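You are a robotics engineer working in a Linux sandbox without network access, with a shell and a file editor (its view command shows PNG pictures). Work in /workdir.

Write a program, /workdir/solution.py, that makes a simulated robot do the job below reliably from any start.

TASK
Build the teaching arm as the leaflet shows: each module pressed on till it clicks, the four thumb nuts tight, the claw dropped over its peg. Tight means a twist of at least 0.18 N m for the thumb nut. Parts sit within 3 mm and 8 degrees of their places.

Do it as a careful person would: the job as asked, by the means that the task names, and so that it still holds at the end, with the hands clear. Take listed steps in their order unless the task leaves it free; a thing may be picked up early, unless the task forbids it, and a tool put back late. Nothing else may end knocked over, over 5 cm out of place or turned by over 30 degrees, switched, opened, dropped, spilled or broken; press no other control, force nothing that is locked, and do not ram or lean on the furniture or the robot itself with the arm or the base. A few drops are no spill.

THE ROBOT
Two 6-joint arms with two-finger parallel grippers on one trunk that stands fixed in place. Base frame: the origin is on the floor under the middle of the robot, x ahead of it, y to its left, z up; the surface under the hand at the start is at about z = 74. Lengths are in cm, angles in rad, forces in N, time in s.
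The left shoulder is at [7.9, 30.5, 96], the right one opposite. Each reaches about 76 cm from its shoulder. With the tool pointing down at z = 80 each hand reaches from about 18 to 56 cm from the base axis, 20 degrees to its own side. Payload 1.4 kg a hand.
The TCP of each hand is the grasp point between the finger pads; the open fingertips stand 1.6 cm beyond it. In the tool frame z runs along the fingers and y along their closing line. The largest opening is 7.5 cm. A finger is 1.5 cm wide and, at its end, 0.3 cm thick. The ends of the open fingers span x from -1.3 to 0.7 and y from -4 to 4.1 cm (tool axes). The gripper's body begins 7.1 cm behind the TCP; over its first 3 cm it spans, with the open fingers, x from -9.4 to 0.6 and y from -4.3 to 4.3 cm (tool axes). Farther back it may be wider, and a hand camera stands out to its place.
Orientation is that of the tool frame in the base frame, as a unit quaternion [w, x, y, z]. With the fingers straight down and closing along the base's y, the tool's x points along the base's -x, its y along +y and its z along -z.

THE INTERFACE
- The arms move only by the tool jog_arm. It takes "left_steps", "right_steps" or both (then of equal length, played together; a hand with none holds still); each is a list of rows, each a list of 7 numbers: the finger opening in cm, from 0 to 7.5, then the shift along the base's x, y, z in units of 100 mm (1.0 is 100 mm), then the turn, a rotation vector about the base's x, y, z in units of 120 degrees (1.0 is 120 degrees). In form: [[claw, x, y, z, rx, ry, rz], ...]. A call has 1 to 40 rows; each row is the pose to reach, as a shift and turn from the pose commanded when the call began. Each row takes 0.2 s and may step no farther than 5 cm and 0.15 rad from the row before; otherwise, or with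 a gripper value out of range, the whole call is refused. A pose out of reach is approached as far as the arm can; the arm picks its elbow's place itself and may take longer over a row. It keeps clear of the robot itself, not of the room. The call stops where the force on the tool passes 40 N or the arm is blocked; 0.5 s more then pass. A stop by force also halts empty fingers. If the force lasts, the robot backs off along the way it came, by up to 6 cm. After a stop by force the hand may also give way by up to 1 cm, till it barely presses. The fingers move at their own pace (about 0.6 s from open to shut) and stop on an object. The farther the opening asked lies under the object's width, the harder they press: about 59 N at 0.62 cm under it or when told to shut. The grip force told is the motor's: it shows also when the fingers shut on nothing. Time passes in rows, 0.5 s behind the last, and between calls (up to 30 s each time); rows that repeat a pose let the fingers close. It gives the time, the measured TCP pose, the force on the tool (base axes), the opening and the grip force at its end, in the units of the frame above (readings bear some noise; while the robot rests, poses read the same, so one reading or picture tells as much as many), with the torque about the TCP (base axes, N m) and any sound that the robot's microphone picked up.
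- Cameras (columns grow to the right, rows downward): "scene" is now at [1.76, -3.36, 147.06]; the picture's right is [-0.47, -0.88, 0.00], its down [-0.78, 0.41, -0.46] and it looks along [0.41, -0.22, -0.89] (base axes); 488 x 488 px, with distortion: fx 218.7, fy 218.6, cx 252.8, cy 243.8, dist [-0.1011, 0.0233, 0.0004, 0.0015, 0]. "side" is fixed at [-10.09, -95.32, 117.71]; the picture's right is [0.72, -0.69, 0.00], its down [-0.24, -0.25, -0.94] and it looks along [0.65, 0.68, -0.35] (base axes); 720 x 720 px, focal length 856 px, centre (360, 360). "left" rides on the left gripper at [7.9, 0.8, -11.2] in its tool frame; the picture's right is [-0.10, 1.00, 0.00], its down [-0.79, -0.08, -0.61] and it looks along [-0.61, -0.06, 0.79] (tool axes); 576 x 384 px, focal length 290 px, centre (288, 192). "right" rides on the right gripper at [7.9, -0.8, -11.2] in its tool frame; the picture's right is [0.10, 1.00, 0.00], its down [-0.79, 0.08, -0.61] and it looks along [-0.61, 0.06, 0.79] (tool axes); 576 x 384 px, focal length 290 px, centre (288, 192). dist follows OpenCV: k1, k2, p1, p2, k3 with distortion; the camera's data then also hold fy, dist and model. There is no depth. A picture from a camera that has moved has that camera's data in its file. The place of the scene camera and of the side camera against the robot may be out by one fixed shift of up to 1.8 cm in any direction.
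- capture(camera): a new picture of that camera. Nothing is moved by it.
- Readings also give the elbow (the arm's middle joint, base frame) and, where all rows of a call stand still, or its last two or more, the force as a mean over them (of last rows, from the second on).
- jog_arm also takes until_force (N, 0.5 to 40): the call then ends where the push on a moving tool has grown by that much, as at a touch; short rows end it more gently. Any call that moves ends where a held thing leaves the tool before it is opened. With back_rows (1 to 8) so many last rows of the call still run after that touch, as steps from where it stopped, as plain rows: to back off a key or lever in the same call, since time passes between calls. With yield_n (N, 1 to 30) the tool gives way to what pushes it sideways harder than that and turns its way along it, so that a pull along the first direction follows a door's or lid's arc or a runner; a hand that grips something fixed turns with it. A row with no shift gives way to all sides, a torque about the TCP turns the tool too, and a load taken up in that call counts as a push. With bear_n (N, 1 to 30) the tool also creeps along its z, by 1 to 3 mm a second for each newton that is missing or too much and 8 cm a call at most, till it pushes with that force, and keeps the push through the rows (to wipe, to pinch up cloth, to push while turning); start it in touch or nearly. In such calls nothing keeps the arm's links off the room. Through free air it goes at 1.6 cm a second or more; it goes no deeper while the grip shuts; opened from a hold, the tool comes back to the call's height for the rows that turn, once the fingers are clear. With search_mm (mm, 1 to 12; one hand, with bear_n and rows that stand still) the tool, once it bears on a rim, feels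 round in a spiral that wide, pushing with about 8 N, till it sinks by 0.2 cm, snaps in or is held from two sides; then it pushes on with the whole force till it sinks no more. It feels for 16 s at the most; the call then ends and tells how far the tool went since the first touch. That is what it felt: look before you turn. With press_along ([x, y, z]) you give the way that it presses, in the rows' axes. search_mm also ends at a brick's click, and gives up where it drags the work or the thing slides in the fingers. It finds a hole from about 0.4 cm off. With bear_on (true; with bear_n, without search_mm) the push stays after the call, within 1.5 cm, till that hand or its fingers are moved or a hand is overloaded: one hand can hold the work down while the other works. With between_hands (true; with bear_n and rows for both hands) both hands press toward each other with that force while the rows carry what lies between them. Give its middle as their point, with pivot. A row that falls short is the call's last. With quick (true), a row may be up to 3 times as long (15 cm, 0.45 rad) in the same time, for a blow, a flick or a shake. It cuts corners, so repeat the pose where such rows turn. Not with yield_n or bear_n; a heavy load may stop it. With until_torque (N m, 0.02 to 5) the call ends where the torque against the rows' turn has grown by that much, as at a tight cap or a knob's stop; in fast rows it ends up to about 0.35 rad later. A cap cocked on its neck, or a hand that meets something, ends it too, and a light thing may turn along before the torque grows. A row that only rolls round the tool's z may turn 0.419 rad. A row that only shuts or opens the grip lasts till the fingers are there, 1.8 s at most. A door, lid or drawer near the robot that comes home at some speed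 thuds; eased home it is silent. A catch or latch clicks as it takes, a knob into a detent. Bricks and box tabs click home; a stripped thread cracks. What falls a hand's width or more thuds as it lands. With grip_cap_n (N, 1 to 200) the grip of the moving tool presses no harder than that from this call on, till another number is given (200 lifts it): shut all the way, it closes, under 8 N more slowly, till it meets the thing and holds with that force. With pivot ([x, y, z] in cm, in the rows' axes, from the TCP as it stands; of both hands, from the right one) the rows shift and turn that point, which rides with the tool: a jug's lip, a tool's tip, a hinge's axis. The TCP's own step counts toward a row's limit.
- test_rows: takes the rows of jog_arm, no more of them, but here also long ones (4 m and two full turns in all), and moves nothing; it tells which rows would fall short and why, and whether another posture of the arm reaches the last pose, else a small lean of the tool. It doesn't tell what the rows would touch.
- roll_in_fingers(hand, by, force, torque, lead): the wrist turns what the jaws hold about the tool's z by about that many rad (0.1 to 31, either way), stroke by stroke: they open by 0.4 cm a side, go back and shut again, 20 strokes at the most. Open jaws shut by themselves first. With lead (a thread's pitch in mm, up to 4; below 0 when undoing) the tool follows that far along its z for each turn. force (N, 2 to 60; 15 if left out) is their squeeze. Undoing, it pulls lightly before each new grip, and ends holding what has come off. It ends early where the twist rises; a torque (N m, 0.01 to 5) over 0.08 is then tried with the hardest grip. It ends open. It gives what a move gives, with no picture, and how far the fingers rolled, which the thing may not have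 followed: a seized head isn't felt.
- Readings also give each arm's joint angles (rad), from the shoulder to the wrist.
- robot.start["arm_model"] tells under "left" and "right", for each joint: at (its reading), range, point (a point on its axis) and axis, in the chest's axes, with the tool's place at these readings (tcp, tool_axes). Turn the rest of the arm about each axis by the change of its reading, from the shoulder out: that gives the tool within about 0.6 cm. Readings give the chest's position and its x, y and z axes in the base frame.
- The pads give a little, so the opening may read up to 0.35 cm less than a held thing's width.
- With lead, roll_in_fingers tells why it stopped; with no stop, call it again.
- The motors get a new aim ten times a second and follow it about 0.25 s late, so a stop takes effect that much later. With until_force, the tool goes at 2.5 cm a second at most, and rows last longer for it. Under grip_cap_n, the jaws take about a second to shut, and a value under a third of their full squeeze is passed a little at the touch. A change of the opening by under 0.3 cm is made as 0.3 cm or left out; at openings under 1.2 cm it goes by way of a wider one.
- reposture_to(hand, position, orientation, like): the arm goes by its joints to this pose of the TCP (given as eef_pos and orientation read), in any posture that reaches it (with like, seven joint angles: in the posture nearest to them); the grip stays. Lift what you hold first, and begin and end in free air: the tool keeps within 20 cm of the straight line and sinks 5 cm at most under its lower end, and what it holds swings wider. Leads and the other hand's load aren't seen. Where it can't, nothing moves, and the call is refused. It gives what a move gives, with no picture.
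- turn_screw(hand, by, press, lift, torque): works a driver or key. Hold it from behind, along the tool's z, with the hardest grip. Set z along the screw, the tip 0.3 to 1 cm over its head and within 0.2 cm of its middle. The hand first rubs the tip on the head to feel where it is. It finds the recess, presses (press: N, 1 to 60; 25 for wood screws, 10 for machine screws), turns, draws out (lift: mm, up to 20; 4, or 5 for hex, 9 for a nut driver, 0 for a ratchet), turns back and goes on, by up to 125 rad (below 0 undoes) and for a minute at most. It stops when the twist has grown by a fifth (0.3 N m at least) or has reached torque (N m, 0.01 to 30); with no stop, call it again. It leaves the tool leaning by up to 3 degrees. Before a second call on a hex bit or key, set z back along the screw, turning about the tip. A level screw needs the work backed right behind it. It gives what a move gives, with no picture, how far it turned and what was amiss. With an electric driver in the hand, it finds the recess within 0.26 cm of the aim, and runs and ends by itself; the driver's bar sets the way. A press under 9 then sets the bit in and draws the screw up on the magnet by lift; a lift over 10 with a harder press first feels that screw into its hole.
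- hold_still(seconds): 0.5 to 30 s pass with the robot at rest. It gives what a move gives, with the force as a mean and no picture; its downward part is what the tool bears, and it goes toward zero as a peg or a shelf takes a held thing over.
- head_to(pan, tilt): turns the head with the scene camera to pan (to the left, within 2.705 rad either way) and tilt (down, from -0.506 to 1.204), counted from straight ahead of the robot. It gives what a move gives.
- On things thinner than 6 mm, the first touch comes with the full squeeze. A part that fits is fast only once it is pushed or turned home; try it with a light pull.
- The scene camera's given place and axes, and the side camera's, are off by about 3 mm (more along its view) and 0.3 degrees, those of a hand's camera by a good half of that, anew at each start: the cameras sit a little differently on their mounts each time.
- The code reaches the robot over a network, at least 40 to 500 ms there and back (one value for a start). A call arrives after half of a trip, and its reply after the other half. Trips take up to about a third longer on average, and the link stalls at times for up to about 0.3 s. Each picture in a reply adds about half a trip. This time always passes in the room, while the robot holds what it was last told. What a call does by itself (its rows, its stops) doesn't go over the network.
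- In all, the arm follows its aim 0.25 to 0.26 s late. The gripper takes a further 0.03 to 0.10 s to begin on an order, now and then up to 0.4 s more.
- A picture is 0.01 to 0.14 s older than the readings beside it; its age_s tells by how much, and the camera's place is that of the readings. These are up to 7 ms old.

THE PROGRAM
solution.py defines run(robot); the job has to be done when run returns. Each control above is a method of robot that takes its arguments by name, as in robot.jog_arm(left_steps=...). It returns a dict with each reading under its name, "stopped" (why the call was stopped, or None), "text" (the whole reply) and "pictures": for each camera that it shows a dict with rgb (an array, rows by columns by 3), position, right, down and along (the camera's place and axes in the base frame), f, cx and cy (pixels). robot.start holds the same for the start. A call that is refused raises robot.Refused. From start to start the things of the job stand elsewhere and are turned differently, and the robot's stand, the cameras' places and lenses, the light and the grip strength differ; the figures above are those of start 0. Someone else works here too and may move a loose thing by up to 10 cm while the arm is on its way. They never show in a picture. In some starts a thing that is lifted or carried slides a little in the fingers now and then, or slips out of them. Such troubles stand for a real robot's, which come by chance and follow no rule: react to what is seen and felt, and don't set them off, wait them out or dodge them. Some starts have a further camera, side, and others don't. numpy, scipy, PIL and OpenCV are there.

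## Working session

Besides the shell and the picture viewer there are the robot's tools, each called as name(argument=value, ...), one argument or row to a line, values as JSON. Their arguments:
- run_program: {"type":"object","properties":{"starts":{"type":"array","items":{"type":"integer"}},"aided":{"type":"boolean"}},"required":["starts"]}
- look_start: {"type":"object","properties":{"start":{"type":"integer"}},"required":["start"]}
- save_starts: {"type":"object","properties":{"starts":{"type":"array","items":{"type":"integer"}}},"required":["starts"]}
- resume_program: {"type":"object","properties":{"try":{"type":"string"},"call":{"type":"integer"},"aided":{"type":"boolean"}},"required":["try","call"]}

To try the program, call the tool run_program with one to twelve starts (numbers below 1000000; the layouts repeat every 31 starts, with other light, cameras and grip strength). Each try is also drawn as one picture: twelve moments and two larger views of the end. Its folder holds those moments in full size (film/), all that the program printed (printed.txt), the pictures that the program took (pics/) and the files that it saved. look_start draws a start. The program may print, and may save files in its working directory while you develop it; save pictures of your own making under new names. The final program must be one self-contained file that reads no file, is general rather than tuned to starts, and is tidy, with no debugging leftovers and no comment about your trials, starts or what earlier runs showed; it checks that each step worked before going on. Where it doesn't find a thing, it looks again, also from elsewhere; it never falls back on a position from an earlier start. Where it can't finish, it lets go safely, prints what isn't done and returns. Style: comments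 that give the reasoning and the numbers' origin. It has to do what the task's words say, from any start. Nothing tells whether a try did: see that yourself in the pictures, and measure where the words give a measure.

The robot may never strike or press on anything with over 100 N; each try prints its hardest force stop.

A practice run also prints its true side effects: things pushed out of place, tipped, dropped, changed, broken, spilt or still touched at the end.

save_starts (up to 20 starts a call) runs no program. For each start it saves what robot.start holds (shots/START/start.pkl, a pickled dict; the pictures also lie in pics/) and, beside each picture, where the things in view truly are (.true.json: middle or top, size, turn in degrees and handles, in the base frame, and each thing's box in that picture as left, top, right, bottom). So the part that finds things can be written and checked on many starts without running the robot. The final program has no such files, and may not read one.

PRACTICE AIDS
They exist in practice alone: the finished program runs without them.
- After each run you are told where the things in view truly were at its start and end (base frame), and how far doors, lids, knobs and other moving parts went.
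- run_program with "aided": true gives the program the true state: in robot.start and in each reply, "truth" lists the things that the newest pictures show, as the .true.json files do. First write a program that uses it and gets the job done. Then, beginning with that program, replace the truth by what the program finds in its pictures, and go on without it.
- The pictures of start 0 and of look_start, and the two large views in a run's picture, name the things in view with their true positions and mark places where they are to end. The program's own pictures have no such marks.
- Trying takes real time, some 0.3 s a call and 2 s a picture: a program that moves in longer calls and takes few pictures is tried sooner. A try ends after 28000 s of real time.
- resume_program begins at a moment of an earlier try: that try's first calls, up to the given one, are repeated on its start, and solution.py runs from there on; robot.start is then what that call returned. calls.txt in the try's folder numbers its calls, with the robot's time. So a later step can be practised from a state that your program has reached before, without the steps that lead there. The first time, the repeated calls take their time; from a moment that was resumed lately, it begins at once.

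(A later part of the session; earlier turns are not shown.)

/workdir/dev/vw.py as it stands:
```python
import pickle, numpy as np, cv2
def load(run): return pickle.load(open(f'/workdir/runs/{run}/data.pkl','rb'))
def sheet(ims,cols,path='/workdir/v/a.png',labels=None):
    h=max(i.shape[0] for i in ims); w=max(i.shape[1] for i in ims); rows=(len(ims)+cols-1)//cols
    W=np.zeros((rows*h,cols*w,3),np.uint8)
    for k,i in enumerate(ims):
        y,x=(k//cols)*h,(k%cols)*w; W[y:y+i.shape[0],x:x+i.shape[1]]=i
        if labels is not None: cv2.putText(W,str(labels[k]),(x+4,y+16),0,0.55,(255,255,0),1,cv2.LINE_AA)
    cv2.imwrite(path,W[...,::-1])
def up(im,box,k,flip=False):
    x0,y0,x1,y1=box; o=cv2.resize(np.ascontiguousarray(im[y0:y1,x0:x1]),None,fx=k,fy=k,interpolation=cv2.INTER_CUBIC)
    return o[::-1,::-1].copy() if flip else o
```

run_program(
  starts=[312,313,314,315,316,317,318,319,320,321,322,323],
)

```text
start 312: the program ran to its end; ended at 476 s after 244 calls; force stops 0; side effects: none; picture: runs/038_start312/film.png
truly, at the start (base frame, cm): arm base middle [55.3, 5.3, 77.2], turned -88.0 degrees; battery pack middle [33.3, -3.4, 74.9], turned -52.0 degrees; spacer middle [51.8, 45.6, 76.7], turned -110.0 degrees; spacer middle [50.1, 40.9, 76.7], turned -110.0 degrees; spacer middle [48.3, 36.2, 76.7], turned -110.0 degrees; spacer middle [46.6, 31.5, 76.7], turned -110.0 degrees; deck plate middle [62.0, 24.9, 75.7], turned -87.0 degrees; claw middle [65.5, -30.7, 75.1], turned -85.0 degrees; control board middle [38.0, -11.6, 75.2], turned -61.0 degrees; radio module middle [42.4, -29.7, 75.0], turned -126.0 degrees; base servo middle [38.9, 12.8, 76.6], turned -90.0 degrees; thumb nut middle [46.5, 47.5, 75.4],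 turned -110.0 degrees; thumb nut middle [44.8, 42.8, 75.4], turned -110.0 degrees; thumb nut middle [43.1, 38.2, 75.4], turned -110.0 degrees; thumb nut middle [41.3, 33.5, 75.4], turned -110.0 degrees; turret disc middle [42.4, -2.2, 75.1], turned -103.0 degrees
truly, at the end (base frame, cm): arm base middle [55.3, 5.3, 77.2], turned -88.0 degrees; battery pack middle [33.3, -3.4, 74.9], turned -52.0 degrees; spacer middle [51.8, 45.6, 76.7], turned -110.0 degrees; spacer middle [50.1, 40.9, 76.7], turned -110.0 degrees; spacer middle [48.3, 36.2, 76.7], turned -110.0 degrees; spacer middle [46.6, 31.5, 76.7], turned -110.0 degrees; deck plate middle [62.0, 24.9, 75.7], turned -87.0 degrees; claw middle [65.5, -30.7, 75.1], turned -85.0 degrees; control board middle [38.0, -11.6, 75.2], turned -61.0 degrees; radio module middle [42.2, -28.9, 75.0], turned -124.0 degrees; base servo middle [37.8, 13.1, 76.6], turned -119.0 degrees; thumb nut middle [46.5, 47.5, 75.4], turned -110.0 degrees; thumb nut middle [44.8, 42.8, 75.4], turned -110.0 degrees; thumb nut middle [43.1, 38.2, 75.4], turned -110.0 degrees; thumb nut middle [41.3, 33.5, 75.4], turned -110.0 degrees; turret disc middle [42.4, -2.2, 75.1], turned -103.0 degrees
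recovered servo
recovered upper
recovered elbow
recovered shoulder
The teaching arm is built.

start 313: the program ran to its end; ended at 364 s after 164 calls; force stops 0; side effects: none; picture: runs/038_start313/film.png
truly, at the start (base frame, cm): arm base middle [51.2, -6.2, 77.2], turned -93.0 degrees; battery pack middle [40.8, -25.5, 74.9], turned -50.0 degrees; spacer middle [50.9, 37.5, 76.7], turned -84.0 degrees; spacer middle [51.4, 32.6, 76.7], turned -84.0 degrees; spacer middle [51.9, 27.6, 76.7], turned -84.0 degrees; spacer middle [52.4, 22.6, 76.7], turned -84.0 degrees; deck plate middle [61.2, 15.5, 75.7], turned -91.0 degrees; claw middle [70.0, -38.2, 75.1], turned -61.0 degrees; control board middle [36.3, -35.5, 75.2], turned -69.0 degrees; radio module middle [42.8, -38.2, 75.0], turned -94.0 degrees; base servo middle [48.3, 10.0, 76.6], turned -111.0 degrees; thumb nut middle [45.3, 37.0, 75.4], turned -84.0 degrees; thumb nut middle [45.8, 32.0, 75.4], turned -84.0 degrees; thumb nut middle [46.3, 27.0, 75.4], turned -84.0 degrees; thumb nut middle [46.8, 22.1, 75.4], turned -84.0 degrees; turret disc middle [54.2, -26.0, 75.1], turned -77.0 degrees
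truly, at the end (base frame, cm): arm base middle [51.2, -6.2, 77.2], turned -93.0 degrees; battery pack middle [40.8, -25.5, 74.9], turned -50.0 degrees; spacer middle [50.9, 37.5, 76.7], turned -84.0 degrees; spacer middle [51.4, 32.6, 76.7], turned -84.0 degrees; spacer middle [51.9, 27.6, 76.7], turned -84.0 degrees; spacer middle [52.4, 22.6, 76.7], turned -84.0 degrees; deck plate middle [61.2, 15.5, 75.7], turned -91.0 degrees; claw middle [70.0, -38.2, 75.1], turned -61.0 degrees; control board middle [33.2, -14.4, 75.2], turned -61.0 degrees; radio module middle [42.8, -38.2, 75.0], turned -94.0 degrees; base servo middle [48.3, 10.0, 76.6], turned -111.0 degrees; thumb nut middle [45.3, 37.0, 75.4], turned -84.0 degrees; thumb nut middle [45.8, 32.0, 75.4], turned -84.0 degrees; thumb nut middle [46.3, 27.0, 75.4], turned -84.0 degrees; thumb nut middle [46.8, 22.1, 75.4], turned -84.0 degrees; turret disc middle [54.2, -26.0, 75.1], turned -77.0 degrees
recovered board
head: the head is not where it was
recovered head
The teaching arm is built.

start 314: the program ran to its end; ended at 672 s after 316 calls; force stops 0; side effects: none; picture: runs/038_start314/film.png
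truly, at the start (base frame, cm): arm base middle [54.5, -4.2, 77.2], turned -87.0 degrees; battery pack middle [44.0, -23.5, 74.9], turned -69.0 degrees; spacer middle [43.6, 35.4, 76.7], turned -90.0 degrees; spacer middle [43.5, 30.4, 76.7], turned -90.0 degrees; spacer middle [43.5, 25.4, 76.7], turned -90.0 degrees; spacer middle [43.5, 20.4, 76.7], turned -90.0 degrees; deck plate middle [60.6, 16.5, 75.7], turned -85.0 degrees; claw middle [72.5, -33.8, 75.1], turned -72.0 degrees; control board middle [44.1, -31.9, 75.2], turned -72.0 degrees; radio module middle [41.3, -46.9, 75.0], turned -53.0 degrees; base servo middle [43.4, 10.8, 76.6], turned -95.0 degrees; thumb nut middle [38.0, 35.4, 75.4], turned -90.0 degrees; thumb nut middle [37.9, 30.4, 75.4], turned -90.0 degrees; thumb nut middle [37.9, 25.4, 75.4], turned -90.0 degrees; thumb nut middle [37.9, 20.4, 75.4], turned -90.0 degrees; turret disc middle [56.0, -20.6, 75.1], turned -70.0 degrees
truly, at the end (base frame, cm): arm base middle [54.5, -4.2, 77.2], turned -87.0 degrees; battery pack middle [44.0, -23.5, 74.9], turned -69.0 degrees; spacer middle [43.6, 35.4, 76.7], turned -90.0 degrees; spacer middle [43.6, 30.4, 76.7], turned -90.0 degrees; spacer middle [43.6, 25.4, 76.7], turned -90.0 degrees; spacer middle [40.4, -4.3, 75.9], turned -75.0 degrees; deck plate middle [60.6, 16.5, 75.7], turned -85.0 degrees; claw middle [72.5, -33.8, 75.1], turned -72.0 degrees; control board middle [44.1, -31.9, 75.2], turned -72.0 degrees; radio module middle [40.6, -12.2, 75.0], turned -91.0 degrees; base servo middle [32.6, -12.0, 76.6], turned -150.0 degrees; thumb nut middle [38.0, 35.4, 75.4], turned -90.0 degrees; thumb nut middle [38.0, 30.4, 75.4], turned -90.0 degrees; thumb nut middle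 [38.0, 25.4, 75.4], turned -90.0 degrees; thumb nut middle [38.0, 20.4, 75.4], turned -90.0 degrees; turret disc middle [56.0, -20.6, 75.1], turned -70.0 degrees
recovered spacer 1
radio: the radio is not where it was
recovered radio
recovered servo
recovered elbow
The teaching arm is built.

start 315: the program ran to its end; ended at 570 s after 233 calls; force stops 0; side effects: none; picture: runs/038_start315/film.png
truly, at the start (base frame, cm): arm base middle [54.3, -6.5, 77.2], turned -89.0 degrees; battery pack middle [37.7, -21.3, 74.9], turned -112.0 degrees; spacer middle [50.7, 35.0, 76.7], turned -116.0 degrees; spacer middle [48.6, 30.5, 76.7], turned -116.0 degrees; spacer middle [46.4, 25.9, 76.7], turned -116.0 degrees; spacer middle [44.2, 21.4, 76.7], turned -116.0 degrees; deck plate middle [61.1, 13.4, 75.7], turned -93.0 degrees; claw middle [60.6, -37.6, 75.1], turned -90.0 degrees; control board middle [44.3, -25.8, 75.2], turned -77.0 degrees; radio module middle [34.0, -39.0, 75.0], turned -122.0 degrees; base servo middle [39.7, 12.0, 76.6], turned -47.0 degrees; thumb nut middle [45.7, 37.4, 75.4], turned -116.0 degrees; thumb nut middle [43.5, 32.9, 75.4], turned -116.0 degrees; thumb nut middle [41.3, 28.4, 75.4], turned -116.0 degrees; thumb nut middle [39.2, 23.9, 75.4], turned -116.0 degrees; turret disc middle [54.7, -25.3, 75.1], turned -95.0 degrees
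truly, at the end (base frame, cm): arm base middle [54.3, -6.5, 77.2], turned -89.0 degrees; battery pack middle [37.7, -21.3, 74.9], turned -112.0 degrees; spacer middle [50.7, 35.0, 76.7], turned -116.0 degrees; spacer middle [48.6, 30.5, 76.7], turned -116.0 degrees; spacer middle [46.4, 25.9, 76.7], turned -116.0 degrees; spacer middle [44.2, 21.4, 76.7], turned -116.0 degrees; deck plate middle [33.5, 1.1, 74.3], turned -120.0 degrees; claw middle [60.6, -37.6, 75.1], turned -90.0 degrees; control board middle [37.3, -10.8, 75.2], turned -59.0 degrees; radio module middle [32.1, -35.1, 74.7], turned -83.0 degrees; base servo middle [39.7, 12.0, 76.6], turned -47.0 degrees; thumb nut middle [45.7, 37.4, 75.4], turned -116.0 degrees; thumb nut middle [43.5, 32.9, 75.4], turned -116.0 degrees; thumb nut middle [41.3, 28.4, 75.4], turned -116.0 degrees; thumb nut middle [49.1, 9.4, 74.6], turned 50.0 degrees; turret disc middle [54.7, -25.3, 75.1], turned -95.0 degrees
recovered board
recovered head
radio: the radio is not where it was
radio: the radio is not where it was
radio: the radio is not where it was
radio: the radio is not where it was
radio: the radio is not where it was
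FAILED radio
recovered nut 1
The teaching arm is built.

start 316: the program ran to its end; ended at 465 s after 231 calls; force stops 0; side effects: none; picture: runs/038_start316/film.png
truly, at the start (base frame, cm): arm base middle [52.9, -0.3, 77.2], turned -100.0 degrees; battery pack middle [48.8, -18.6, 74.9], turned -88.0 degrees; spacer middle [48.5, 41.6, 76.7], turned -79.0 degrees; spacer middle [49.5, 36.7, 76.7], turned -79.0 degrees; spacer middle [50.5, 31.8, 76.7], turned -79.0 degrees; spacer middle [51.4, 26.9, 76.7], turned -79.0 degrees; deck plate middle [68.4, 21.8, 75.7], turned -62.0 degrees; claw middle [64.9, -38.3, 75.1], turned -82.0 degrees; control board middle [46.5, -31.7, 75.2], turned -77.0 degrees; radio module middle [53.3, -34.4, 75.0], turned -121.0 degrees; base servo middle [42.1, 16.7, 76.6], turned -82.0 degrees; thumb nut middle [43.0, 40.5, 75.4], turned -79.0 degrees; thumb nut middle [44.0, 35.6, 75.4], turned -79.0 degrees; thumb nut middle [45.0, 30.7, 75.4], turned -79.0 degrees; thumb nut middle [46.0, 25.8, 75.4], turned -79.0 degrees; turret disc middle [56.0, -19.5, 75.1], turned -92.0 degrees
truly, at the end (base frame, cm): arm base middle [52.9, -0.3, 77.2], turned -100.0 degrees; battery pack middle [33.2, -28.8, 74.9], turned -89.0 degrees; spacer middle [48.5, 41.6, 76.7], turned -79.0 degrees; spacer middle [49.5, 36.7, 76.7], turned -79.0 degrees; spacer middle [50.5, 31.8, 76.7], turned -79.0 degrees; spacer middle [51.5, 26.9, 76.7], turned -79.0 degrees; deck plate middle [68.4, 21.8, 75.7], turned -62.0 degrees; claw middle [65.2, -38.2, 75.1], turned -80.0 degrees; control board middle [46.5, -31.7, 75.2], turned -77.0 degrees; radio module middle [53.3, -34.4, 75.0], turned -121.0 degrees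; base servo middle [40.5, 11.6, 76.6], turned -119.0 degrees; thumb nut middle [43.0, 40.5, 75.4], turned -79.0 degrees; thumb nut middle [44.0, 35.6, 75.4], turned -79.0 degrees; thumb nut middle [45.0, 30.7, 75.4], turned -79.0 degrees; thumb nut middle [48.2, 15.7, 74.6], turned -77.0 degrees; turret disc middle [56.0, -19.5, 75.1], turned -92.0 degrees
recovered nut 1
recovered upper
recovered servo
recovered battery
recovered head
The teaching arm is built.

start 317: the program ran to its end; ended at 305 s after 151 calls; force stops 0; side effects: none; picture: runs/038_start317/film.png
truly, at the start (base frame, cm): arm base middle [48.5, -6.5, 77.2], turned -98.0 degrees; battery pack middle [41.5, -25.1, 74.9], turned -75.0 degrees; spacer middle [51.4, 33.4, 76.7], turned -90.0 degrees; spacer middle [51.3, 28.4, 76.7], turned -90.0 degrees; spacer middle [51.3, 23.4, 76.7], turned -90.0 degrees; spacer middle [51.3, 18.4, 76.7], turned -90.0 degrees; deck plate middle [60.7, 15.4, 75.7], turned -91.0 degrees; claw middle [74.5, -35.5, 75.1], turned -101.0 degrees; control board middle [46.4, -33.5, 75.2], turned -89.0 degrees; radio module middle [52.3, -40.0, 75.0], turned -103.0 degrees; base servo middle [47.9, 10.5, 76.6], turned -101.0 degrees; thumb nut middle [45.8, 33.5, 75.4], turned -90.0 degrees; thumb nut middle [45.7, 28.5, 75.4], turned -90.0 degrees; thumb nut middle [45.7, 23.5, 75.4], turned -90.0 degrees; thumb nut middle [45.7, 18.5, 75.4], turned -90.0 degrees; turret disc middle [55.5, -23.5, 75.1], turned -74.0 degrees
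truly, at the end (base frame, cm): arm base middle [48.5, -6.5, 77.2], turned -98.0 degrees; battery pack middle [41.2, -26.6, 74.9], turned -89.0 degrees; spacer middle [51.4, 33.5, 76.7], turned -90.0 degrees; spacer middle [51.4, 28.5, 76.7], turned -90.0 degrees; spacer middle [51.4, 23.5, 76.7], turned -90.0 degrees; spacer middle [32.8, 5.7, 75.9], turned -120.0 degrees; deck plate middle [60.7, 15.4, 75.7], turned -91.0 degrees; claw middle [74.5, -35.5, 75.1], turned -101.0 degrees; control board middle [46.4, -33.5, 75.2], turned -89.0 degrees; radio module middle [52.3, -40.0, 75.0], turned -103.0 degrees; base servo middle [47.9, 10.5, 76.6], turned -101.0 degrees; thumb nut middle [45.8, 33.5, 75.4], turned -90.0 degrees; thumb nut middle [45.8, 28.5, 75.4], turned -90.0 degrees; thumb nut middle [45.8, 23.5, 75.4], turned -90.0 degrees; thumb nut middle [41.1, 9.6, 74.6], turned -68.0 degrees; turret disc middle [55.5, -23.5, 75.1], turned -74.0 degrees
recovered spacer 1
recovered nut 1
recovered battery
The teaching arm is built.

start 318: the program ran to its end; ended at 403 s after 202 calls; force stops 0; side effects: none; picture: runs/038_start318/film.png
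truly, at the start (base frame, cm): arm base middle [48.7, 6.1, 77.2], turned -92.0 degrees; battery pack middle [46.8, -17.0, 74.9], turned -84.0 degrees; spacer middle [45.2, 45.5, 76.7], turned -69.0 degrees; spacer middle [46.9, 40.8, 76.7], turned -69.0 degrees; spacer middle [48.7, 36.1, 76.7], turned -69.0 degrees; spacer middle [50.5, 31.4, 76.7], turned -69.0 degrees; deck plate middle [62.9, 25.1, 75.7], turned -93.0 degrees; claw middle [68.0, -28.6, 75.1], turned -53.0 degrees; control board middle [33.7, -24.5, 75.2], turned -74.0 degrees; radio module middle [44.8, -25.5, 75.0], turned -101.0 degrees; base servo middle [36.4, 13.4, 76.6], turned -75.0 degrees; thumb nut middle [39.9, 43.5, 75.4], turned -69.0 degrees; thumb nut middle [41.7, 38.8, 75.4], turned -69.0 degrees; thumb nut middle [43.5, 34.1, 75.4], turned -69.0 degrees; thumb nut middle [45.2, 29.5, 75.4], turned -69.0 degrees; turret disc middle [54.6, -16.4, 75.1], turned -106.0 degrees
truly, at the end (base frame, cm): arm base middle [48.7, 6.1, 77.2], turned -92.0 degrees; battery pack middle [46.8, -17.0, 74.9], turned -84.0 degrees; spacer middle [45.2, 45.4, 76.7], turned -69.0 degrees; spacer middle [46.9, 40.7, 76.7], turned -69.0 degrees; spacer middle [48.7, 36.1, 76.7], turned -69.0 degrees; spacer middle [36.9, 30.0, 75.9], turned -76.0 degrees; deck plate middle [62.9, 25.1, 75.7], turned -93.0 degrees; claw middle [68.0, -28.6, 75.1], turned -53.0 degrees; control board middle [33.2, -14.0, 75.2], turned -60.0 degrees; radio module middle [44.8, -25.5, 75.0], turned -101.0 degrees; base servo middle [36.4, 13.4, 76.6], turned -75.0 degrees; thumb nut middle [39.9, 43.4, 75.4], turned -69.0 degrees; thumb nut middle [41.7, 38.7, 75.4], turned -69.0 degrees; thumb nut middle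 [43.5, 34.0, 75.4], turned -69.0 degrees; thumb nut middle [37.2, -5.9, 74.6], turned -101.0 degrees; turret disc middle [54.6, -16.4, 75.1], turned -106.0 degrees
recovered nut 1
recovered board
recovered spacer 1
recovered upper
The teaching arm is built.

start 319: the program ran to its end; ended at 436 s after 198 calls; force stops 0; side effects: none; picture: runs/038_start319/film.png
truly, at the start (base frame, cm): arm base middle [51.3, -7.3, 77.2], turned -108.0 degrees; battery pack middle [43.9, -25.6, 74.9], turned -84.0 degrees; spacer middle [47.7, 33.8, 76.7], turned -78.0 degrees; spacer middle [48.8, 28.9, 76.7], turned -78.0 degrees; spacer middle [49.9, 24.0, 76.7], turned -78.0 degrees; spacer middle [51.0, 19.1, 76.7], turned -78.0 degrees; deck plate middle [62.0, 16.2, 75.7], turned -88.0 degrees; claw middle [69.3, -39.8, 75.1], turned -75.0 degrees; control board middle [46.6, -35.9, 75.2], turned -75.0 degrees; radio module middle [45.4, -42.2, 75.0], turned -60.0 degrees; base servo middle [43.2, 11.1, 76.6], turned -64.0 degrees; thumb nut middle [42.3, 32.6, 75.4], turned -78.0 degrees; thumb nut middle [43.3, 27.7, 75.4], turned -78.0 degrees; thumb nut middle [44.4, 22.8, 75.4], turned -78.0 degrees; thumb nut middle [45.5, 17.9, 75.4], turned -78.0 degrees; turret disc middle [55.1, -25.0, 75.1], turned -101.0 degrees
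truly, at the end (base frame, cm): arm base middle [51.3, -7.3, 77.2], turned -108.0 degrees; battery pack middle [44.1, -25.5, 74.9], turned -82.0 degrees; spacer middle [47.7, 33.8, 76.7], turned -78.0 degrees; spacer middle [48.8, 28.9, 76.7], turned -78.0 degrees; spacer middle [49.9, 24.0, 76.7], turned -78.0 degrees; spacer middle [51.0, 19.1, 76.7], turned -78.0 degrees; deck plate middle [62.0, 16.2, 75.7], turned -88.0 degrees; claw middle [69.3, -39.8, 75.1], turned -75.0 degrees; control board middle [46.6, -35.9, 75.2], turned -75.0 degrees; radio module middle [45.4, -42.2, 75.0], turned -60.0 degrees; base servo middle [58.2, -31.2, 76.6], turned -89.0 degrees; thumb nut middle [42.3, 32.6, 75.4], turned -78.0 degrees; thumb nut middle [43.3, 27.7, 75.4], turned -78.0 degrees; thumb nut middle [44.4, 22.8, 75.4], turned -78.0 degrees; thumb nut middle [45.5, 17.9, 75.4], turned -78.0 degrees; turret disc middle [38.1, -39.4, 75.1], turned -151.0 degrees
shoulder: out of reach, approached as far as the arm can: row 7 (row 7: the arm would meet the robot's body; short by 0.4 cm and 0.0 rad)
recovered shoulder
recovered disc
recovered elbow
The teaching arm is built.

start 320: the program ran to its end; ended at 463 s after 235 calls; force stops 0; side effects: none; picture: runs/038_start320/film.png
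truly, at the start (base frame, cm): arm base middle [50.5, -4.2, 77.2], turned -89.0 degrees; battery pack middle [42.6, -25.1, 74.9], turned -45.0 degrees; spacer middle [47.2, 36.4, 76.7], turned -84.0 degrees; spacer middle [47.8, 31.5, 76.7], turned -84.0 degrees; spacer middle [48.3, 26.5, 76.7], turned -84.0 degrees; spacer middle [48.9, 21.5, 76.7], turned -84.0 degrees; deck plate middle [59.1, 15.5, 75.7], turned -88.0 degrees; claw middle [62.7, -33.1, 75.1], turned -70.0 degrees; control board middle [47.4, -34.6, 75.2], turned -94.0 degrees; radio module middle [51.1, -42.0, 75.0], turned -60.0 degrees; base servo middle [41.5, 10.9, 76.6], turned -85.0 degrees; thumb nut middle [41.6, 35.8, 75.4], turned -84.0 degrees; thumb nut middle [42.2, 30.8, 75.4], turned -84.0 degrees; thumb nut middle [42.7, 25.9, 75.4], turned -84.0 degrees; thumb nut middle [43.3, 20.9, 75.4], turned -84.0 degrees; turret disc middle [51.6, -22.2, 75.1], turned -124.0 degrees
truly, at the end (base frame, cm): arm base middle [50.5, -4.2, 77.2], turned -89.0 degrees; battery pack middle [32.7, -28.4, 74.9], turned -89.0 degrees; spacer middle [47.2, 36.4, 76.7], turned -84.0 degrees; spacer middle [47.8, 31.5, 76.7], turned -84.0 degrees; spacer middle [48.3, 26.5, 76.7], turned -84.0 degrees; spacer middle [48.9, 21.5, 76.7], turned -84.0 degrees; deck plate middle [59.1, 15.5, 75.7], turned -88.0 degrees; claw middle [57.3, -32.0, 75.1], turned -89.0 degrees; control board middle [47.3, -34.6, 75.2], turned -94.0 degrees; radio module middle [36.6, 11.6, 75.0], turned -59.0 degrees; base servo middle [41.5, 10.9, 76.6], turned -85.0 degrees; thumb nut middle [41.6, 35.8, 75.4], turned -84.0 degrees; thumb nut middle [42.2, 30.8, 75.4], turned -84.0 degrees; thumb nut middle [42.7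, 25.9, 75.4], turned -84.0 degrees; thumb nut middle [43.3, 20.9, 75.4], turned -84.0 degrees; turret disc middle [51.6, -22.2, 75.1], turned -124.0 degrees
recovered battery
recovered radio
recovered shoulder
recovered claw
recovered head
The teaching arm is built.

start 321: the program ran to its end; ended at 507 s after 235 calls; force stops 0; side effects: none; picture: runs/038_start321/film.png
truly, at the start (base frame, cm): arm base middle [48.8, -27.8, 77.2], turned -86.0 degrees; battery pack middle [43.7, -46.8, 74.9], turned -59.0 degrees; spacer middle [45.1, 16.8, 76.7], turned -68.0 degrees; spacer middle [46.9, 12.2, 76.7], turned -68.0 degrees; spacer middle [48.8, 7.5, 76.7], turned -68.0 degrees; spacer middle [50.6, 2.9, 76.7], turned -68.0 degrees; deck plate middle [60.8, -1.4, 75.7], turned -89.0 degrees; claw middle [62.1, -61.7, 75.1], turned -96.0 degrees; control board middle [34.2, -53.4, 75.2], turned -118.0 degrees; radio module middle [58.0, -52.9, 75.0], turned -65.0 degrees; base servo middle [33.9, -20.6, 76.6], turned -78.0 degrees; thumb nut middle [39.9, 14.8, 75.4], turned -68.0 degrees; thumb nut middle [41.7, 10.1, 75.4], turned -68.0 degrees; thumb nut middle [43.6, 5.5, 75.4], turned -68.0 degrees; thumb nut middle [45.4, 0.8, 75.4], turned -68.0 degrees; turret disc middle [54.2, -44.1, 75.1], turned -93.0 degrees
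truly, at the end (base frame, cm): arm base middle [48.8, -27.8, 77.2], turned -86.0 degrees; battery pack middle [43.7, -46.8, 74.9], turned -59.0 degrees; spacer middle [45.1, 16.8, 76.7], turned -68.0 degrees; spacer middle [46.9, 12.2, 76.7], turned -68.0 degrees; spacer middle [48.8, 7.5, 76.7], turned -68.0 degrees; spacer middle [50.6, 2.9, 76.7], turned -68.0 degrees; deck plate middle [33.4, -7.3, 74.3], turned -62.0 degrees; claw middle [49.8, -7.9, 75.1], turned -62.0 degrees; control board middle [34.2, -53.4, 75.2], turned -118.0 degrees; radio module middle [56.0, -60.4, 75.0], turned -123.0 degrees; base servo middle [32.3, -43.1, 76.6], turned -122.0 degrees; thumb nut middle [39.9, 14.8, 75.4], turned -68.0 degrees; thumb nut middle [41.7, 10.1, 75.4], turned -68.0 degrees; thumb nut middle [43.6, 5.5, 75.4], turned -68.0 degrees; thumb nut middle [45.4, 0.8, 75.4], turned -68.0 degrees; turret disc middle [54.2, -44.1, 75.1], turned -93.0 degrees
recovered claw
recovered deck
recovered forearm
recovered servo
The teaching arm is built.

start 322: the program ran to its end; ended at 395 s after 213 calls; force stops 0; side effects: none; picture: runs/038_start322/film.png
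truly, at the start (base frame, cm): arm base middle [49.3, -8.1, 77.2], turned -89.0 degrees; battery pack middle [33.8, -22.6, 74.9], turned -101.0 degrees; spacer middle [48.2, 36.9, 76.7], turned -80.0 degrees; spacer middle [49.1, 32.0, 76.7], turned -80.0 degrees; spacer middle [50.0, 27.1, 76.7], turned -80.0 degrees; spacer middle [50.9, 22.2, 76.7], turned -80.0 degrees; deck plate middle [61.2, 16.4, 75.7], turned -107.0 degrees; claw middle [62.2, -42.4, 75.1], turned -87.0 degrees; control board middle [41.6, -26.0, 75.2], turned -114.0 degrees; radio module middle [37.5, -43.8, 75.0], turned -105.0 degrees; base servo middle [47.2, 6.8, 76.6], turned -98.0 degrees; thumb nut middle [42.7, 35.9, 75.4], turned -80.0 degrees; thumb nut middle [43.6, 31.0, 75.4], turned -80.0 degrees; thumb nut middle [44.5, 26.1, 75.4], turned -80.0 degrees; thumb nut middle [45.4, 21.2, 75.4], turned -80.0 degrees; turret disc middle [52.6, -25.6, 75.1], turned -116.0 degrees
truly, at the end (base frame, cm): arm base middle [49.3, -8.1, 77.2], turned -89.0 degrees; battery pack middle [33.8, -22.6, 74.9], turned -101.0 degrees; spacer middle [48.2, 36.9, 76.7], turned -80.0 degrees; spacer middle [49.1, 32.0, 76.7], turned -80.0 degrees; spacer middle [50.0, 27.1, 76.7], turned -80.0 degrees; spacer middle [50.9, 22.2, 76.7], turned -80.0 degrees; deck plate middle [61.2, 16.4, 75.7], turned -107.0 degrees; claw middle [52.9, -36.2, 75.1], turned -90.0 degrees; control board middle [41.6, -26.0, 75.2], turned -114.0 degrees; radio module middle [37.5, -43.8, 75.0], turned -105.0 degrees; base servo middle [36.9, -8.1, 76.6], turned -90.0 degrees; thumb nut middle [42.7, 35.9, 75.4], turned -80.0 degrees; thumb nut middle [43.6, 31.0, 75.4], turned -80.0 degrees; thumb nut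 middle [44.5, 26.1, 75.4], turned -80.0 degrees; thumb nut middle [45.4, 21.2, 75.4], turned -80.0 degrees; turret disc middle [52.6, -25.6, 75.1], turned -116.0 degrees
recovered elbow
recovered forearm
recovered servo
recovered shoulder
recovered claw
The teaching arm is built.

start 323: the program ran to its end; ended at 575 s after 257 calls; force stops 0; side effects: none; picture: runs/038_start323/film.png
truly, at the start (base frame, cm): arm base middle [51.8, 3.5, 77.2], turned -90.0 degrees; battery pack middle [38.0, -11.1, 74.9], turned -79.0 degrees; spacer middle [44.3, 43.7, 76.7], turned -108.0 degrees; spacer middle [42.7, 39.0, 76.7], turned -108.0 degrees; spacer middle [41.2, 34.2, 76.7], turned -108.0 degrees; spacer middle [39.6, 29.5, 76.7], turned -108.0 degrees; deck plate middle [56.5, 23.1, 75.7], turned -105.0 degrees; claw middle [62.3, -27.6, 75.1], turned -93.0 degrees; control board middle [42.8, -20.3, 75.2], turned -87.0 degrees; radio module middle [35.7, -28.7, 75.0], turned -60.0 degrees; base servo middle [39.3, 11.6, 76.6], turned -62.0 degrees; thumb nut middle [39.0, 45.5, 75.4], turned -108.0 degrees; thumb nut middle [37.4, 40.8, 75.4], turned -108.0 degrees; thumb nut middle [35.9, 36.0, 75.4], turned -108.0 degrees; thumb nut middle [34.3, 31.3, 75.4], turned -108.0 degrees; turret disc middle [51.5, -19.0, 75.1], turned -80.0 degrees
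truly, at the end (base frame, cm): arm base middle [51.8, 3.5, 77.2], turned -90.0 degrees; battery pack middle [38.0, -11.1, 74.9], turned -79.0 degrees; spacer middle [44.3, 43.6, 76.7], turned -108.0 degrees; spacer middle [42.7, 38.8, 76.7], turned -108.0 degrees; spacer middle [41.2, 34.1, 76.7], turned -108.0 degrees; spacer middle [39.7, 29.3, 76.7], turned -108.0 degrees; deck plate middle [56.5, 23.1, 75.7], turned -105.0 degrees; claw middle [62.3, -27.6, 75.1], turned -93.0 degrees; control board middle [42.9, -20.3, 75.2], turned -88.0 degrees; radio module middle [49.6, 31.4, 75.0], turned -91.0 degrees; base servo middle [39.3, 11.6, 76.6], turned -62.0 degrees; thumb nut middle [38.9, 45.3, 75.4], turned -108.0 degrees; thumb nut middle [37.4, 40.5, 75.4], turned -108.0 degrees; thumb nut middle [35.9, 35.8, 75.4], turned -108.0 degrees; thumb nut middle [41.6, 19.5, 74.6], turned -142.0 degrees; turret disc middle [37.7, -0.1, 75.1], turned -59.0 degrees
recovered elbow
recovered nut 1
radio: the radio is not where it was
radio: the radio is not where it was
recovered radio
recovered upper
The teaching arm is built.
```

```bash
cd /workdir; grep -h "#####" runs/038_*/log.txt | grep -c dropping; grep "##### SETBACK" runs/038_*/log.txt | cut -c1-230; grep -n "" runs/038_start315/log.txt | awk -F'dropping radio' 'NF>1{p=1} p' | grep -v "look\|trial" | head -70 | cut -c1-190
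```

```text
48
runs/038_start312/log.txt:[57 92s] ##### SETBACK it lies elsewhere than thought | run:2754 pick:2455
runs/038_start313/log.txt:[20 22s] ##### SETBACK 'NoneType' object is not subscriptable | run:2753
runs/038_start313/log.txt:[29 67s] ##### SETBACK the arm cannot reach that far | run:2760 steer:1092 rows_for:1074
runs/038_start313/log.txt:[155 345s] ##### SETBACK the arm cannot reach that far | run:2757 rows_for:1074
runs/038_start314/log.txt:[243 525s] ##### SETBACK the arm cannot reach that far | run:2757 rows_for:1074
runs/038_start315/log.txt:[63 112s] ##### SETBACK the arm cannot reach that far | run:2757 rows_for:1074
runs/038_start317/log.txt:[60 108s] ##### SETBACK the arm cannot reach that far | run:2757 rows_for:1074
runs/038_start317/log.txt:[141 276s] ##### SETBACK the arm cannot reach that far | run:2757 rows_for:1074
runs/038_start318/log.txt:[194 383s] ##### SETBACK the arm cannot reach that far | run:2757 rows_for:1074
runs/038_start319/log.txt:[179 391s] ##### SETBACK the head is not where it was | run:2754 pick:2449 confirm:1206
runs/038_start319/log.txt:[187 410s] ##### SETBACK the arm cannot reach that far | run:2757 rows_for:1074
runs/038_start321/log.txt:[193 423s] ##### SETBACK the arm cannot reach that far | run:2757 rows_for:1074
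runs/038_start323/log.txt:[78 140s] ##### SETBACK the arm cannot reach that far | run:2757 rows_for:1074
224:[139 281s] ##### dropping radio (4.25 6.59 3.59|-29.3 23.8 15.4)
225:[143 289s] SEEK radio [ 36.72 -33.76  74.03]
228:[145 291s]    relock radio 0.13 [ 31.96 -35.44  74.02] 0 -109
294:[151 303s]    examined radio 3 [ 31.38 -36.33  74.64] 90.9
295:[151 303s] ===== righting radio 3 0
298:[153 328s]    relock radio 0.46 [ 31.41 -36.57  74.67] 3 -39
299:[153 328s] SETBACK radio the radio is not where it was | fit:2634 set_on:2743 stand_up:2579 relay:2525 pick:2449 confirm:1206
300:[153 328s] SEEK radio [ 31.36 -36.33  74.69]
303:[155 336s]    relock radio 0.73 [ 31.27 -36.34  74.69] 3 -48
361:[161 346s]    examined radio 3 [ 31.41 -36.35  74.58] 89.3
362:[161 346s] ===== righting radio 3 0
365:[165 370s]    relock radio 0.34 [ 31.26 -38.    74.54] 3 38
366:[165 370s] SETBACK radio the radio is not where it was | fit:2634 set_on:2743 stand_up:2579 relay:2525 pick:2449 confirm:1206
367:[165 370s] SEEK radio [ 31.4  -36.34  74.58]
370:[169 384s]    relock radio 0.7 [ 31.26 -36.36  74.58] 3 26
428:[175 394s]    examined radio 3 [ 31.38 -36.33  74.61] 90.4
429:[175 394s] ===== righting radio 3 0
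432:[177 415s]    relock radio 0.45 [ 31.59 -36.63  74.67] 3 -15
433:[177 415s] SETBACK radio the radio is not where it was | fit:2634 set_on:2743 stand_up:2579 relay:2525 pick:2449 confirm:1206
434:[177 415s] SEEK radio [ 31.36 -36.33  74.69]
437:[179 423s]    relock radio 0.78 [ 31.27 -36.35  74.69] 3 -49
495:[185 433s]    examined radio 3 [ 31.36 -36.34  74.63] 90.9
496:[185 433s] ===== righting radio 3 0
499:[187 455s]    relock radio 0.43 [ 31.55 -36.92  74.67] 3 -35
500:[187 455s] SETBACK radio the radio is not where it was | fit:2634 set_on:2743 stand_up:2579 relay:2525 pick:2449 confirm:1206
501:[187 455s] SEEK radio [ 31.34 -36.34  74.69]
504:[189 463s]    relock radio 0.77 [ 31.27 -36.35  74.69] 3 -52
562:[195 473s]    examined radio 3 [ 31.38 -36.34  74.6 ] 89.3
563:[195 473s] ===== righting radio 3 0
566:[197 493s]    relock radio 0.47 [ 31.4  -36.55  74.65] 3 61
567:[197 493s] SETBACK radio the radio is not where it was | fit:2634 set_on:2743 stand_up:2579 relay:2525 pick:2449 confirm:1206
568:[197 493s] ##### FAILED radio
570:[200 503s]   approach (2.73 -0.59 -3.84|0.0 -0.6 0.5) moved (-0.00 -0.01 -0.01|0.0 -0.0 -0.0)
572:[202 505s]   approach (1.06 -0.12 -1.96|0.2 0.2 0.1) moved (-0.01 -0.01 -0.01|-0.0 -0.1 -0.0)
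573:[203 508s]   gripped 2.38 52.4 [-4.1  1.2  1. ] (-0.33 0.08 -0.09|-0.2 0.6 -0.1)
575:[205 510s]   lifted (0.04 0.02 0.01|-0.0 -0.0 -0.0) 0.8 2.38
576:[205 510s] ##### dropping nut 1 (2.29 -4.81 2.18|-19.8 22.4 -7.7)
577:[209 517s] SEEK nut 1 [40.57 18.21 74.01]
580:[211 519s]    relock nut 1 0.82 [39.9  16.44 74.01] 0 -116
602:[217 529s]    examined nut 1 0 [39.91 16.44 74.01] 0.0
604:[220 545s]   approach (1.20 2.04 -3.61|1.3 0.0 0.6) moved (-0.01 0.00 0.02|0.0 0.0 0.0)
606:[222 547s]   approach (0.31 0.98 -1.97|-0.1 0.2 0.2) moved (-0.01 0.00 0.03|0.1 0.0 0.0)
607:[223 549s]   gripped 2.44 51.5 [-4.4 -7.   1.2] (-0.26 -0.33 -0.27|-1.1 0.5 -0.1)
609:[225 551s]   lifted (-0.16 -0.00 -0.11|0.0 0.1 0.0) 0.7 2.44
611:[229 558s]   down -0.1 [-5.8 -4.5  2.3] 0.9
612:[230 560s]   down -0.4 [2.6 2.2 6.3] 0.9
614:[232 563s] ##### recovered nut 1 [48.99  8.86 74.02]
615:[233 570s] END []
616:[233 570s] real 845 cpu 132
```

```bash
cd /workdir; grep -n "not where it was" runs/038_*/log.txt | cut -c1-120; grep -A12 "dropping radio" runs/038_start314/log.txt | head -0; cat dev/ovs.py; ls runs/038_start315/ov | tr '\n' ' '; sed -n 286,299p runs/038_start315/log.txt | cut -c1-200
```

```text
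runs/038_start313/log.txt:200:[110 234s] SETBACK head the head is not where it was | fit:2634 set_on:2743 stand_up:2579 
runs/038_start314/log.txt:194:[120 244s] SETBACK radio the radio is not where it was | fit:2634 set_on:2743 stand_up:257
runs/038_start315/log.txt:299:[153 328s] SETBACK radio the radio is not where it was | fit:2634 set_on:2743 stand_up:257
runs/038_start315/log.txt:366:[165 370s] SETBACK radio the radio is not where it was | fit:2634 set_on:2743 stand_up:257
runs/038_start315/log.txt:433:[177 415s] SETBACK radio the radio is not where it was | fit:2634 set_on:2743 stand_up:257
runs/038_start315/log.txt:500:[187 455s] SETBACK radio the radio is not where it was | fit:2634 set_on:2743 stand_up:257
runs/038_start315/log.txt:567:[197 493s] SETBACK radio the radio is not where it was | fit:2634 set_on:2743 stand_up:257
runs/038_start319/log.txt:263:[179 391s] ##### SETBACK the head is not where it was | run:2754 pick:2449 confirm:1206
runs/038_start323/log.txt:259:[155 301s] SETBACK radio the radio is not where it was | fit:2634 set_on:2743 stand_up:257
runs/038_start323/log.txt:382:[167 363s] SETBACK radio the radio is not where it was | fit:2634 set_on:2743 stand_up:257
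import sys,cv2,numpy as np
from vw import sheet
# usage: ovs.py cols w h scale run:call ...   crop about the TCP in the (flipped, 2x) overlays
cols,w,h,k=int(sys.argv[1]),int(sys.argv[2]),int(sys.argv[3]),float(sys.argv[4]); ims=[];lab=[]; run=None
for a in sys.argv[5:]:
    if ':' in a: run,a=a.split(':')
    im=cv2.imread(f'/workdir/runs/{run}/ov/{a}.jpg')[...,::-1]; cy=min(430,768-h//2) if h<768 else 384
    ims.append(cv2.resize(im[max(0,cy-h//2):cy+h//2,576-w//2:576+w//2],None,fx=k,fy=k,interpolation=cv2.INTER_AREA)); lab.append(run[-7:]+':'+a)
sheet(ims,cols,labels=lab)
103.jpg 106.jpg 108.jpg 11.jpg 111.jpg 113.jpg 117.jpg 120.jpg 122.jpg 125.jpg 127.jpg 132.jpg 134.jpg 136.jpg 139.jpg 14.jpg 145.jpg 147.jpg 149.jpg 151.jpg 153.jpg 155.jpg 157.jpg 159.jpg 16.jpg 161.jpg 165.jpg 169.jpg 171.jpg 173.jpg 175.jpg 177.jpg 179.jpg 18.jpg 181.jpg 183.jpg 185.jpg 187.jpg 189.jpg 191.jpg 193.jpg 195.jpg 197.jpg 20.jpg 200.jpg 202.jpg 205.jpg 211.jpg 213.jpg 215.jpg 217.jpg 22.jpg 220.jpg 222.jpg 225.jpg 227.jpg 232.jpg 25.jpg 27.jpg 3.jpg 30.jpg 36.jpg 38.jpg 40.jpg 42.jpg 44.jpg 46.jpg 49.jpg 5.jpg 51.jpg 55.jpg 58.jpg 60.jpg 63.jpg 66.jpg 7.jpg 70.jpg 72.jpg 74.jpg 77.jpg 83.jpg 85.jpg 87.jpg 89.jpg 9.jpg 91.jpg 93.jpg 96.jpg 99.jpg [151 303s] look base:0.74 board:0.79 battery:0.83 radio:0.41 shoulder:0.80 head:0.81
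[151 303s]    trial radio 3 [ 32.33 -35.45  74.71] -179 lean 3 support 0.43 edges -2.0 colours 833
[151 303s] look deck:0.79 battery:0.81 radio:0.45 upper:0.76 head:0.83
[151 303s] look base:0.74 board:0.79 battery:0.83 radio:0.39 shoulder:0.81 head:0.81
[151 303s] look battery:0.78 radio:0.30 disc:0.79 forearm:0.70 shoulder:0.79 claw:0.72
[151 303s] look deck:0.79 battery:0.81 radio:0.49 upper:0.76 head:0.83
[151 303s] look base:0.74 board:0.79 battery:0.83 radio:0.38 shoulder:0.81 head:0.81
[151 303s]    trial radio 5 [ 30.84 -35.36  76.14] 92 lean 16 support 0.39 edges -5.2 colours 605
[151 303s]    examined radio 3 [ 31.38 -36.33  74.64] 90.9
[151 303s] ===== righting radio 3 0
[153 328s] look battery:0.82 radio:0.48 upper:0.74 shoulder:0.82 head:0.82
[153 328s] look battery:0.82 radio:0.46 upper:0.74 shoulder:0.82 head:0.82
[153 328s]    relock radio 0.46 [ 31.41 -36.57  74.67] 3 -39
[153 328s] SETBACK radio the radio is not where it was | fit:2634 set_on:2743 stand_up:2579 relay:2525 pick:2449 confirm:1206
```

```bash
cd /workdir/dev; cat t_id.py; sed -n 229,294p ../runs/038_start315/log.txt | grep trial | cut -c1-150; python ovs.py 3 700 600 0.7 038_start315:147 149 151 153 165 177
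```

```text
# reruns the close-up identification from x-snapshots: t_id.py [-q] run:call ...
from tools import *
import lib
cache={}
def load(run,n):
    if run not in cache: cache.clear(); cache[run]=calls(run)
    path=glob.glob(f'/workdir/runs/{run}/x{n}_*.pkl')[0]; job=undump(path,None); L=cache[run][1]
    name,ss,spot=job._ex; w=job.world; shots=[]
    for side,k in ss:
        arm=[a for a in w.arms if a.side==side][0]; shots.append((arm,View(pic(L[k-1])[1],arm.table_tint)))
    return job,w[name],shots,spot
if __name__=='__main__':
  quiet='-q' in sys.argv; ims=[]; lab=[]; lib.snap=lambda *a:None
  lib.log=lambda *a:(None if quiet or 'trial' not in a[0] else print(*a))
  for a in [a for a in sys.argv[1:] if a!='-q']:
    run,n=a.split(':'); run='037_start'+run if len(run)<5 else run
    job,thing,shots,spot=load(run,int(n)); w=job.world; print(a,thing.name)
    t0=time.time(); ok=w.find(thing,shots,range(6),.68,spot) or print("PROPPED") or w.find(thing,shots,range(6),LIKELY,spot,thing.kind not in ROUND); print("  ->",rest_of(thing.pose),thing.pose[:3,3],round(time.time()-t0,1))
    for arm,view in shots:
        arm.recall(view); w.study(arm,view); c=view.project(move(inv(arm.camera.pose),spot)); h=45
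        x,y=int(np.clip(c[0],h,576-h)),int(np.clip(c[1],h,384-h))
        ims.append(draw(view,arm.camera.pose,{t:e for t,e in w.edges.items() if t is thing},3,(x-h,y-h,x+h,y+h),flip=True)); lab.append(f'{a} {thing.kind} {rest_of(thing.pose) if ok else "-"}')
  sheet(ims,6,labels=lab)
[145 291s]    trial radio 3 [ 31.14 -34.42  74.69] -85 lean 0 support 0.76 edges 7.6 colours 394
[145 291s]    trial radio 4 [ 31.28 -36.33  74.73] -85 lean 1 support 0.71 edges 6.7 colours 391
[145 291s]    trial radio 2 [ 30.71 -34.35  75.26] 180 lean 6 support 0.54 edges 2.5 colours 326
[145 291s]    trial radio 1 [ 30.78 -36.31  75.33] 179 lean 5 support 0.47 edges 0.7 colours 339
[151 303s]    trial radio 3 [ 31.15 -34.42  74.62] -83 lean 1 support 0.71 edges 24.9 colours 1366
[151 303s]    trial radio 3 [ 31.38 -36.33  74.64] 97 lean 1 support 0.70 edges 26.7 colours 1328
[151 303s]    trial radio 1 [ 29.97 -35.17  75.38] 97 lean 1 support 0.37 edges -9.8 colours 868
[151 303s]    trial radio 1 [ 30.97 -34.46  74.95] 10 lean 17 support 0.50 edges 2.9 colours 1170
[151 303s]    trial radio 2 [ 31.17 -36.42  74.98] 11 lean 16 support 0.51 edges 6.1 colours 993
[151 303s]    trial radio 3 [ 30.37 -35.49  74.67] 3 lean 6 support 0.39 edges -7.1 colours 979
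[151 303s]    trial radio 2 [ 31.81 -35.1   75.38] 103 lean 11 support 0.37 edges -7.1 colours 986
[151 303s]    trial radio 3 [ 32.33 -35.45  74.71] -179 lean 3 support 0.43 edges -2.0 colours 833
[151 303s]    trial radio 5 [ 30.84 -35.36  76.14] 92 lean 16 support 0.39 edges -5.2 colours 605
```

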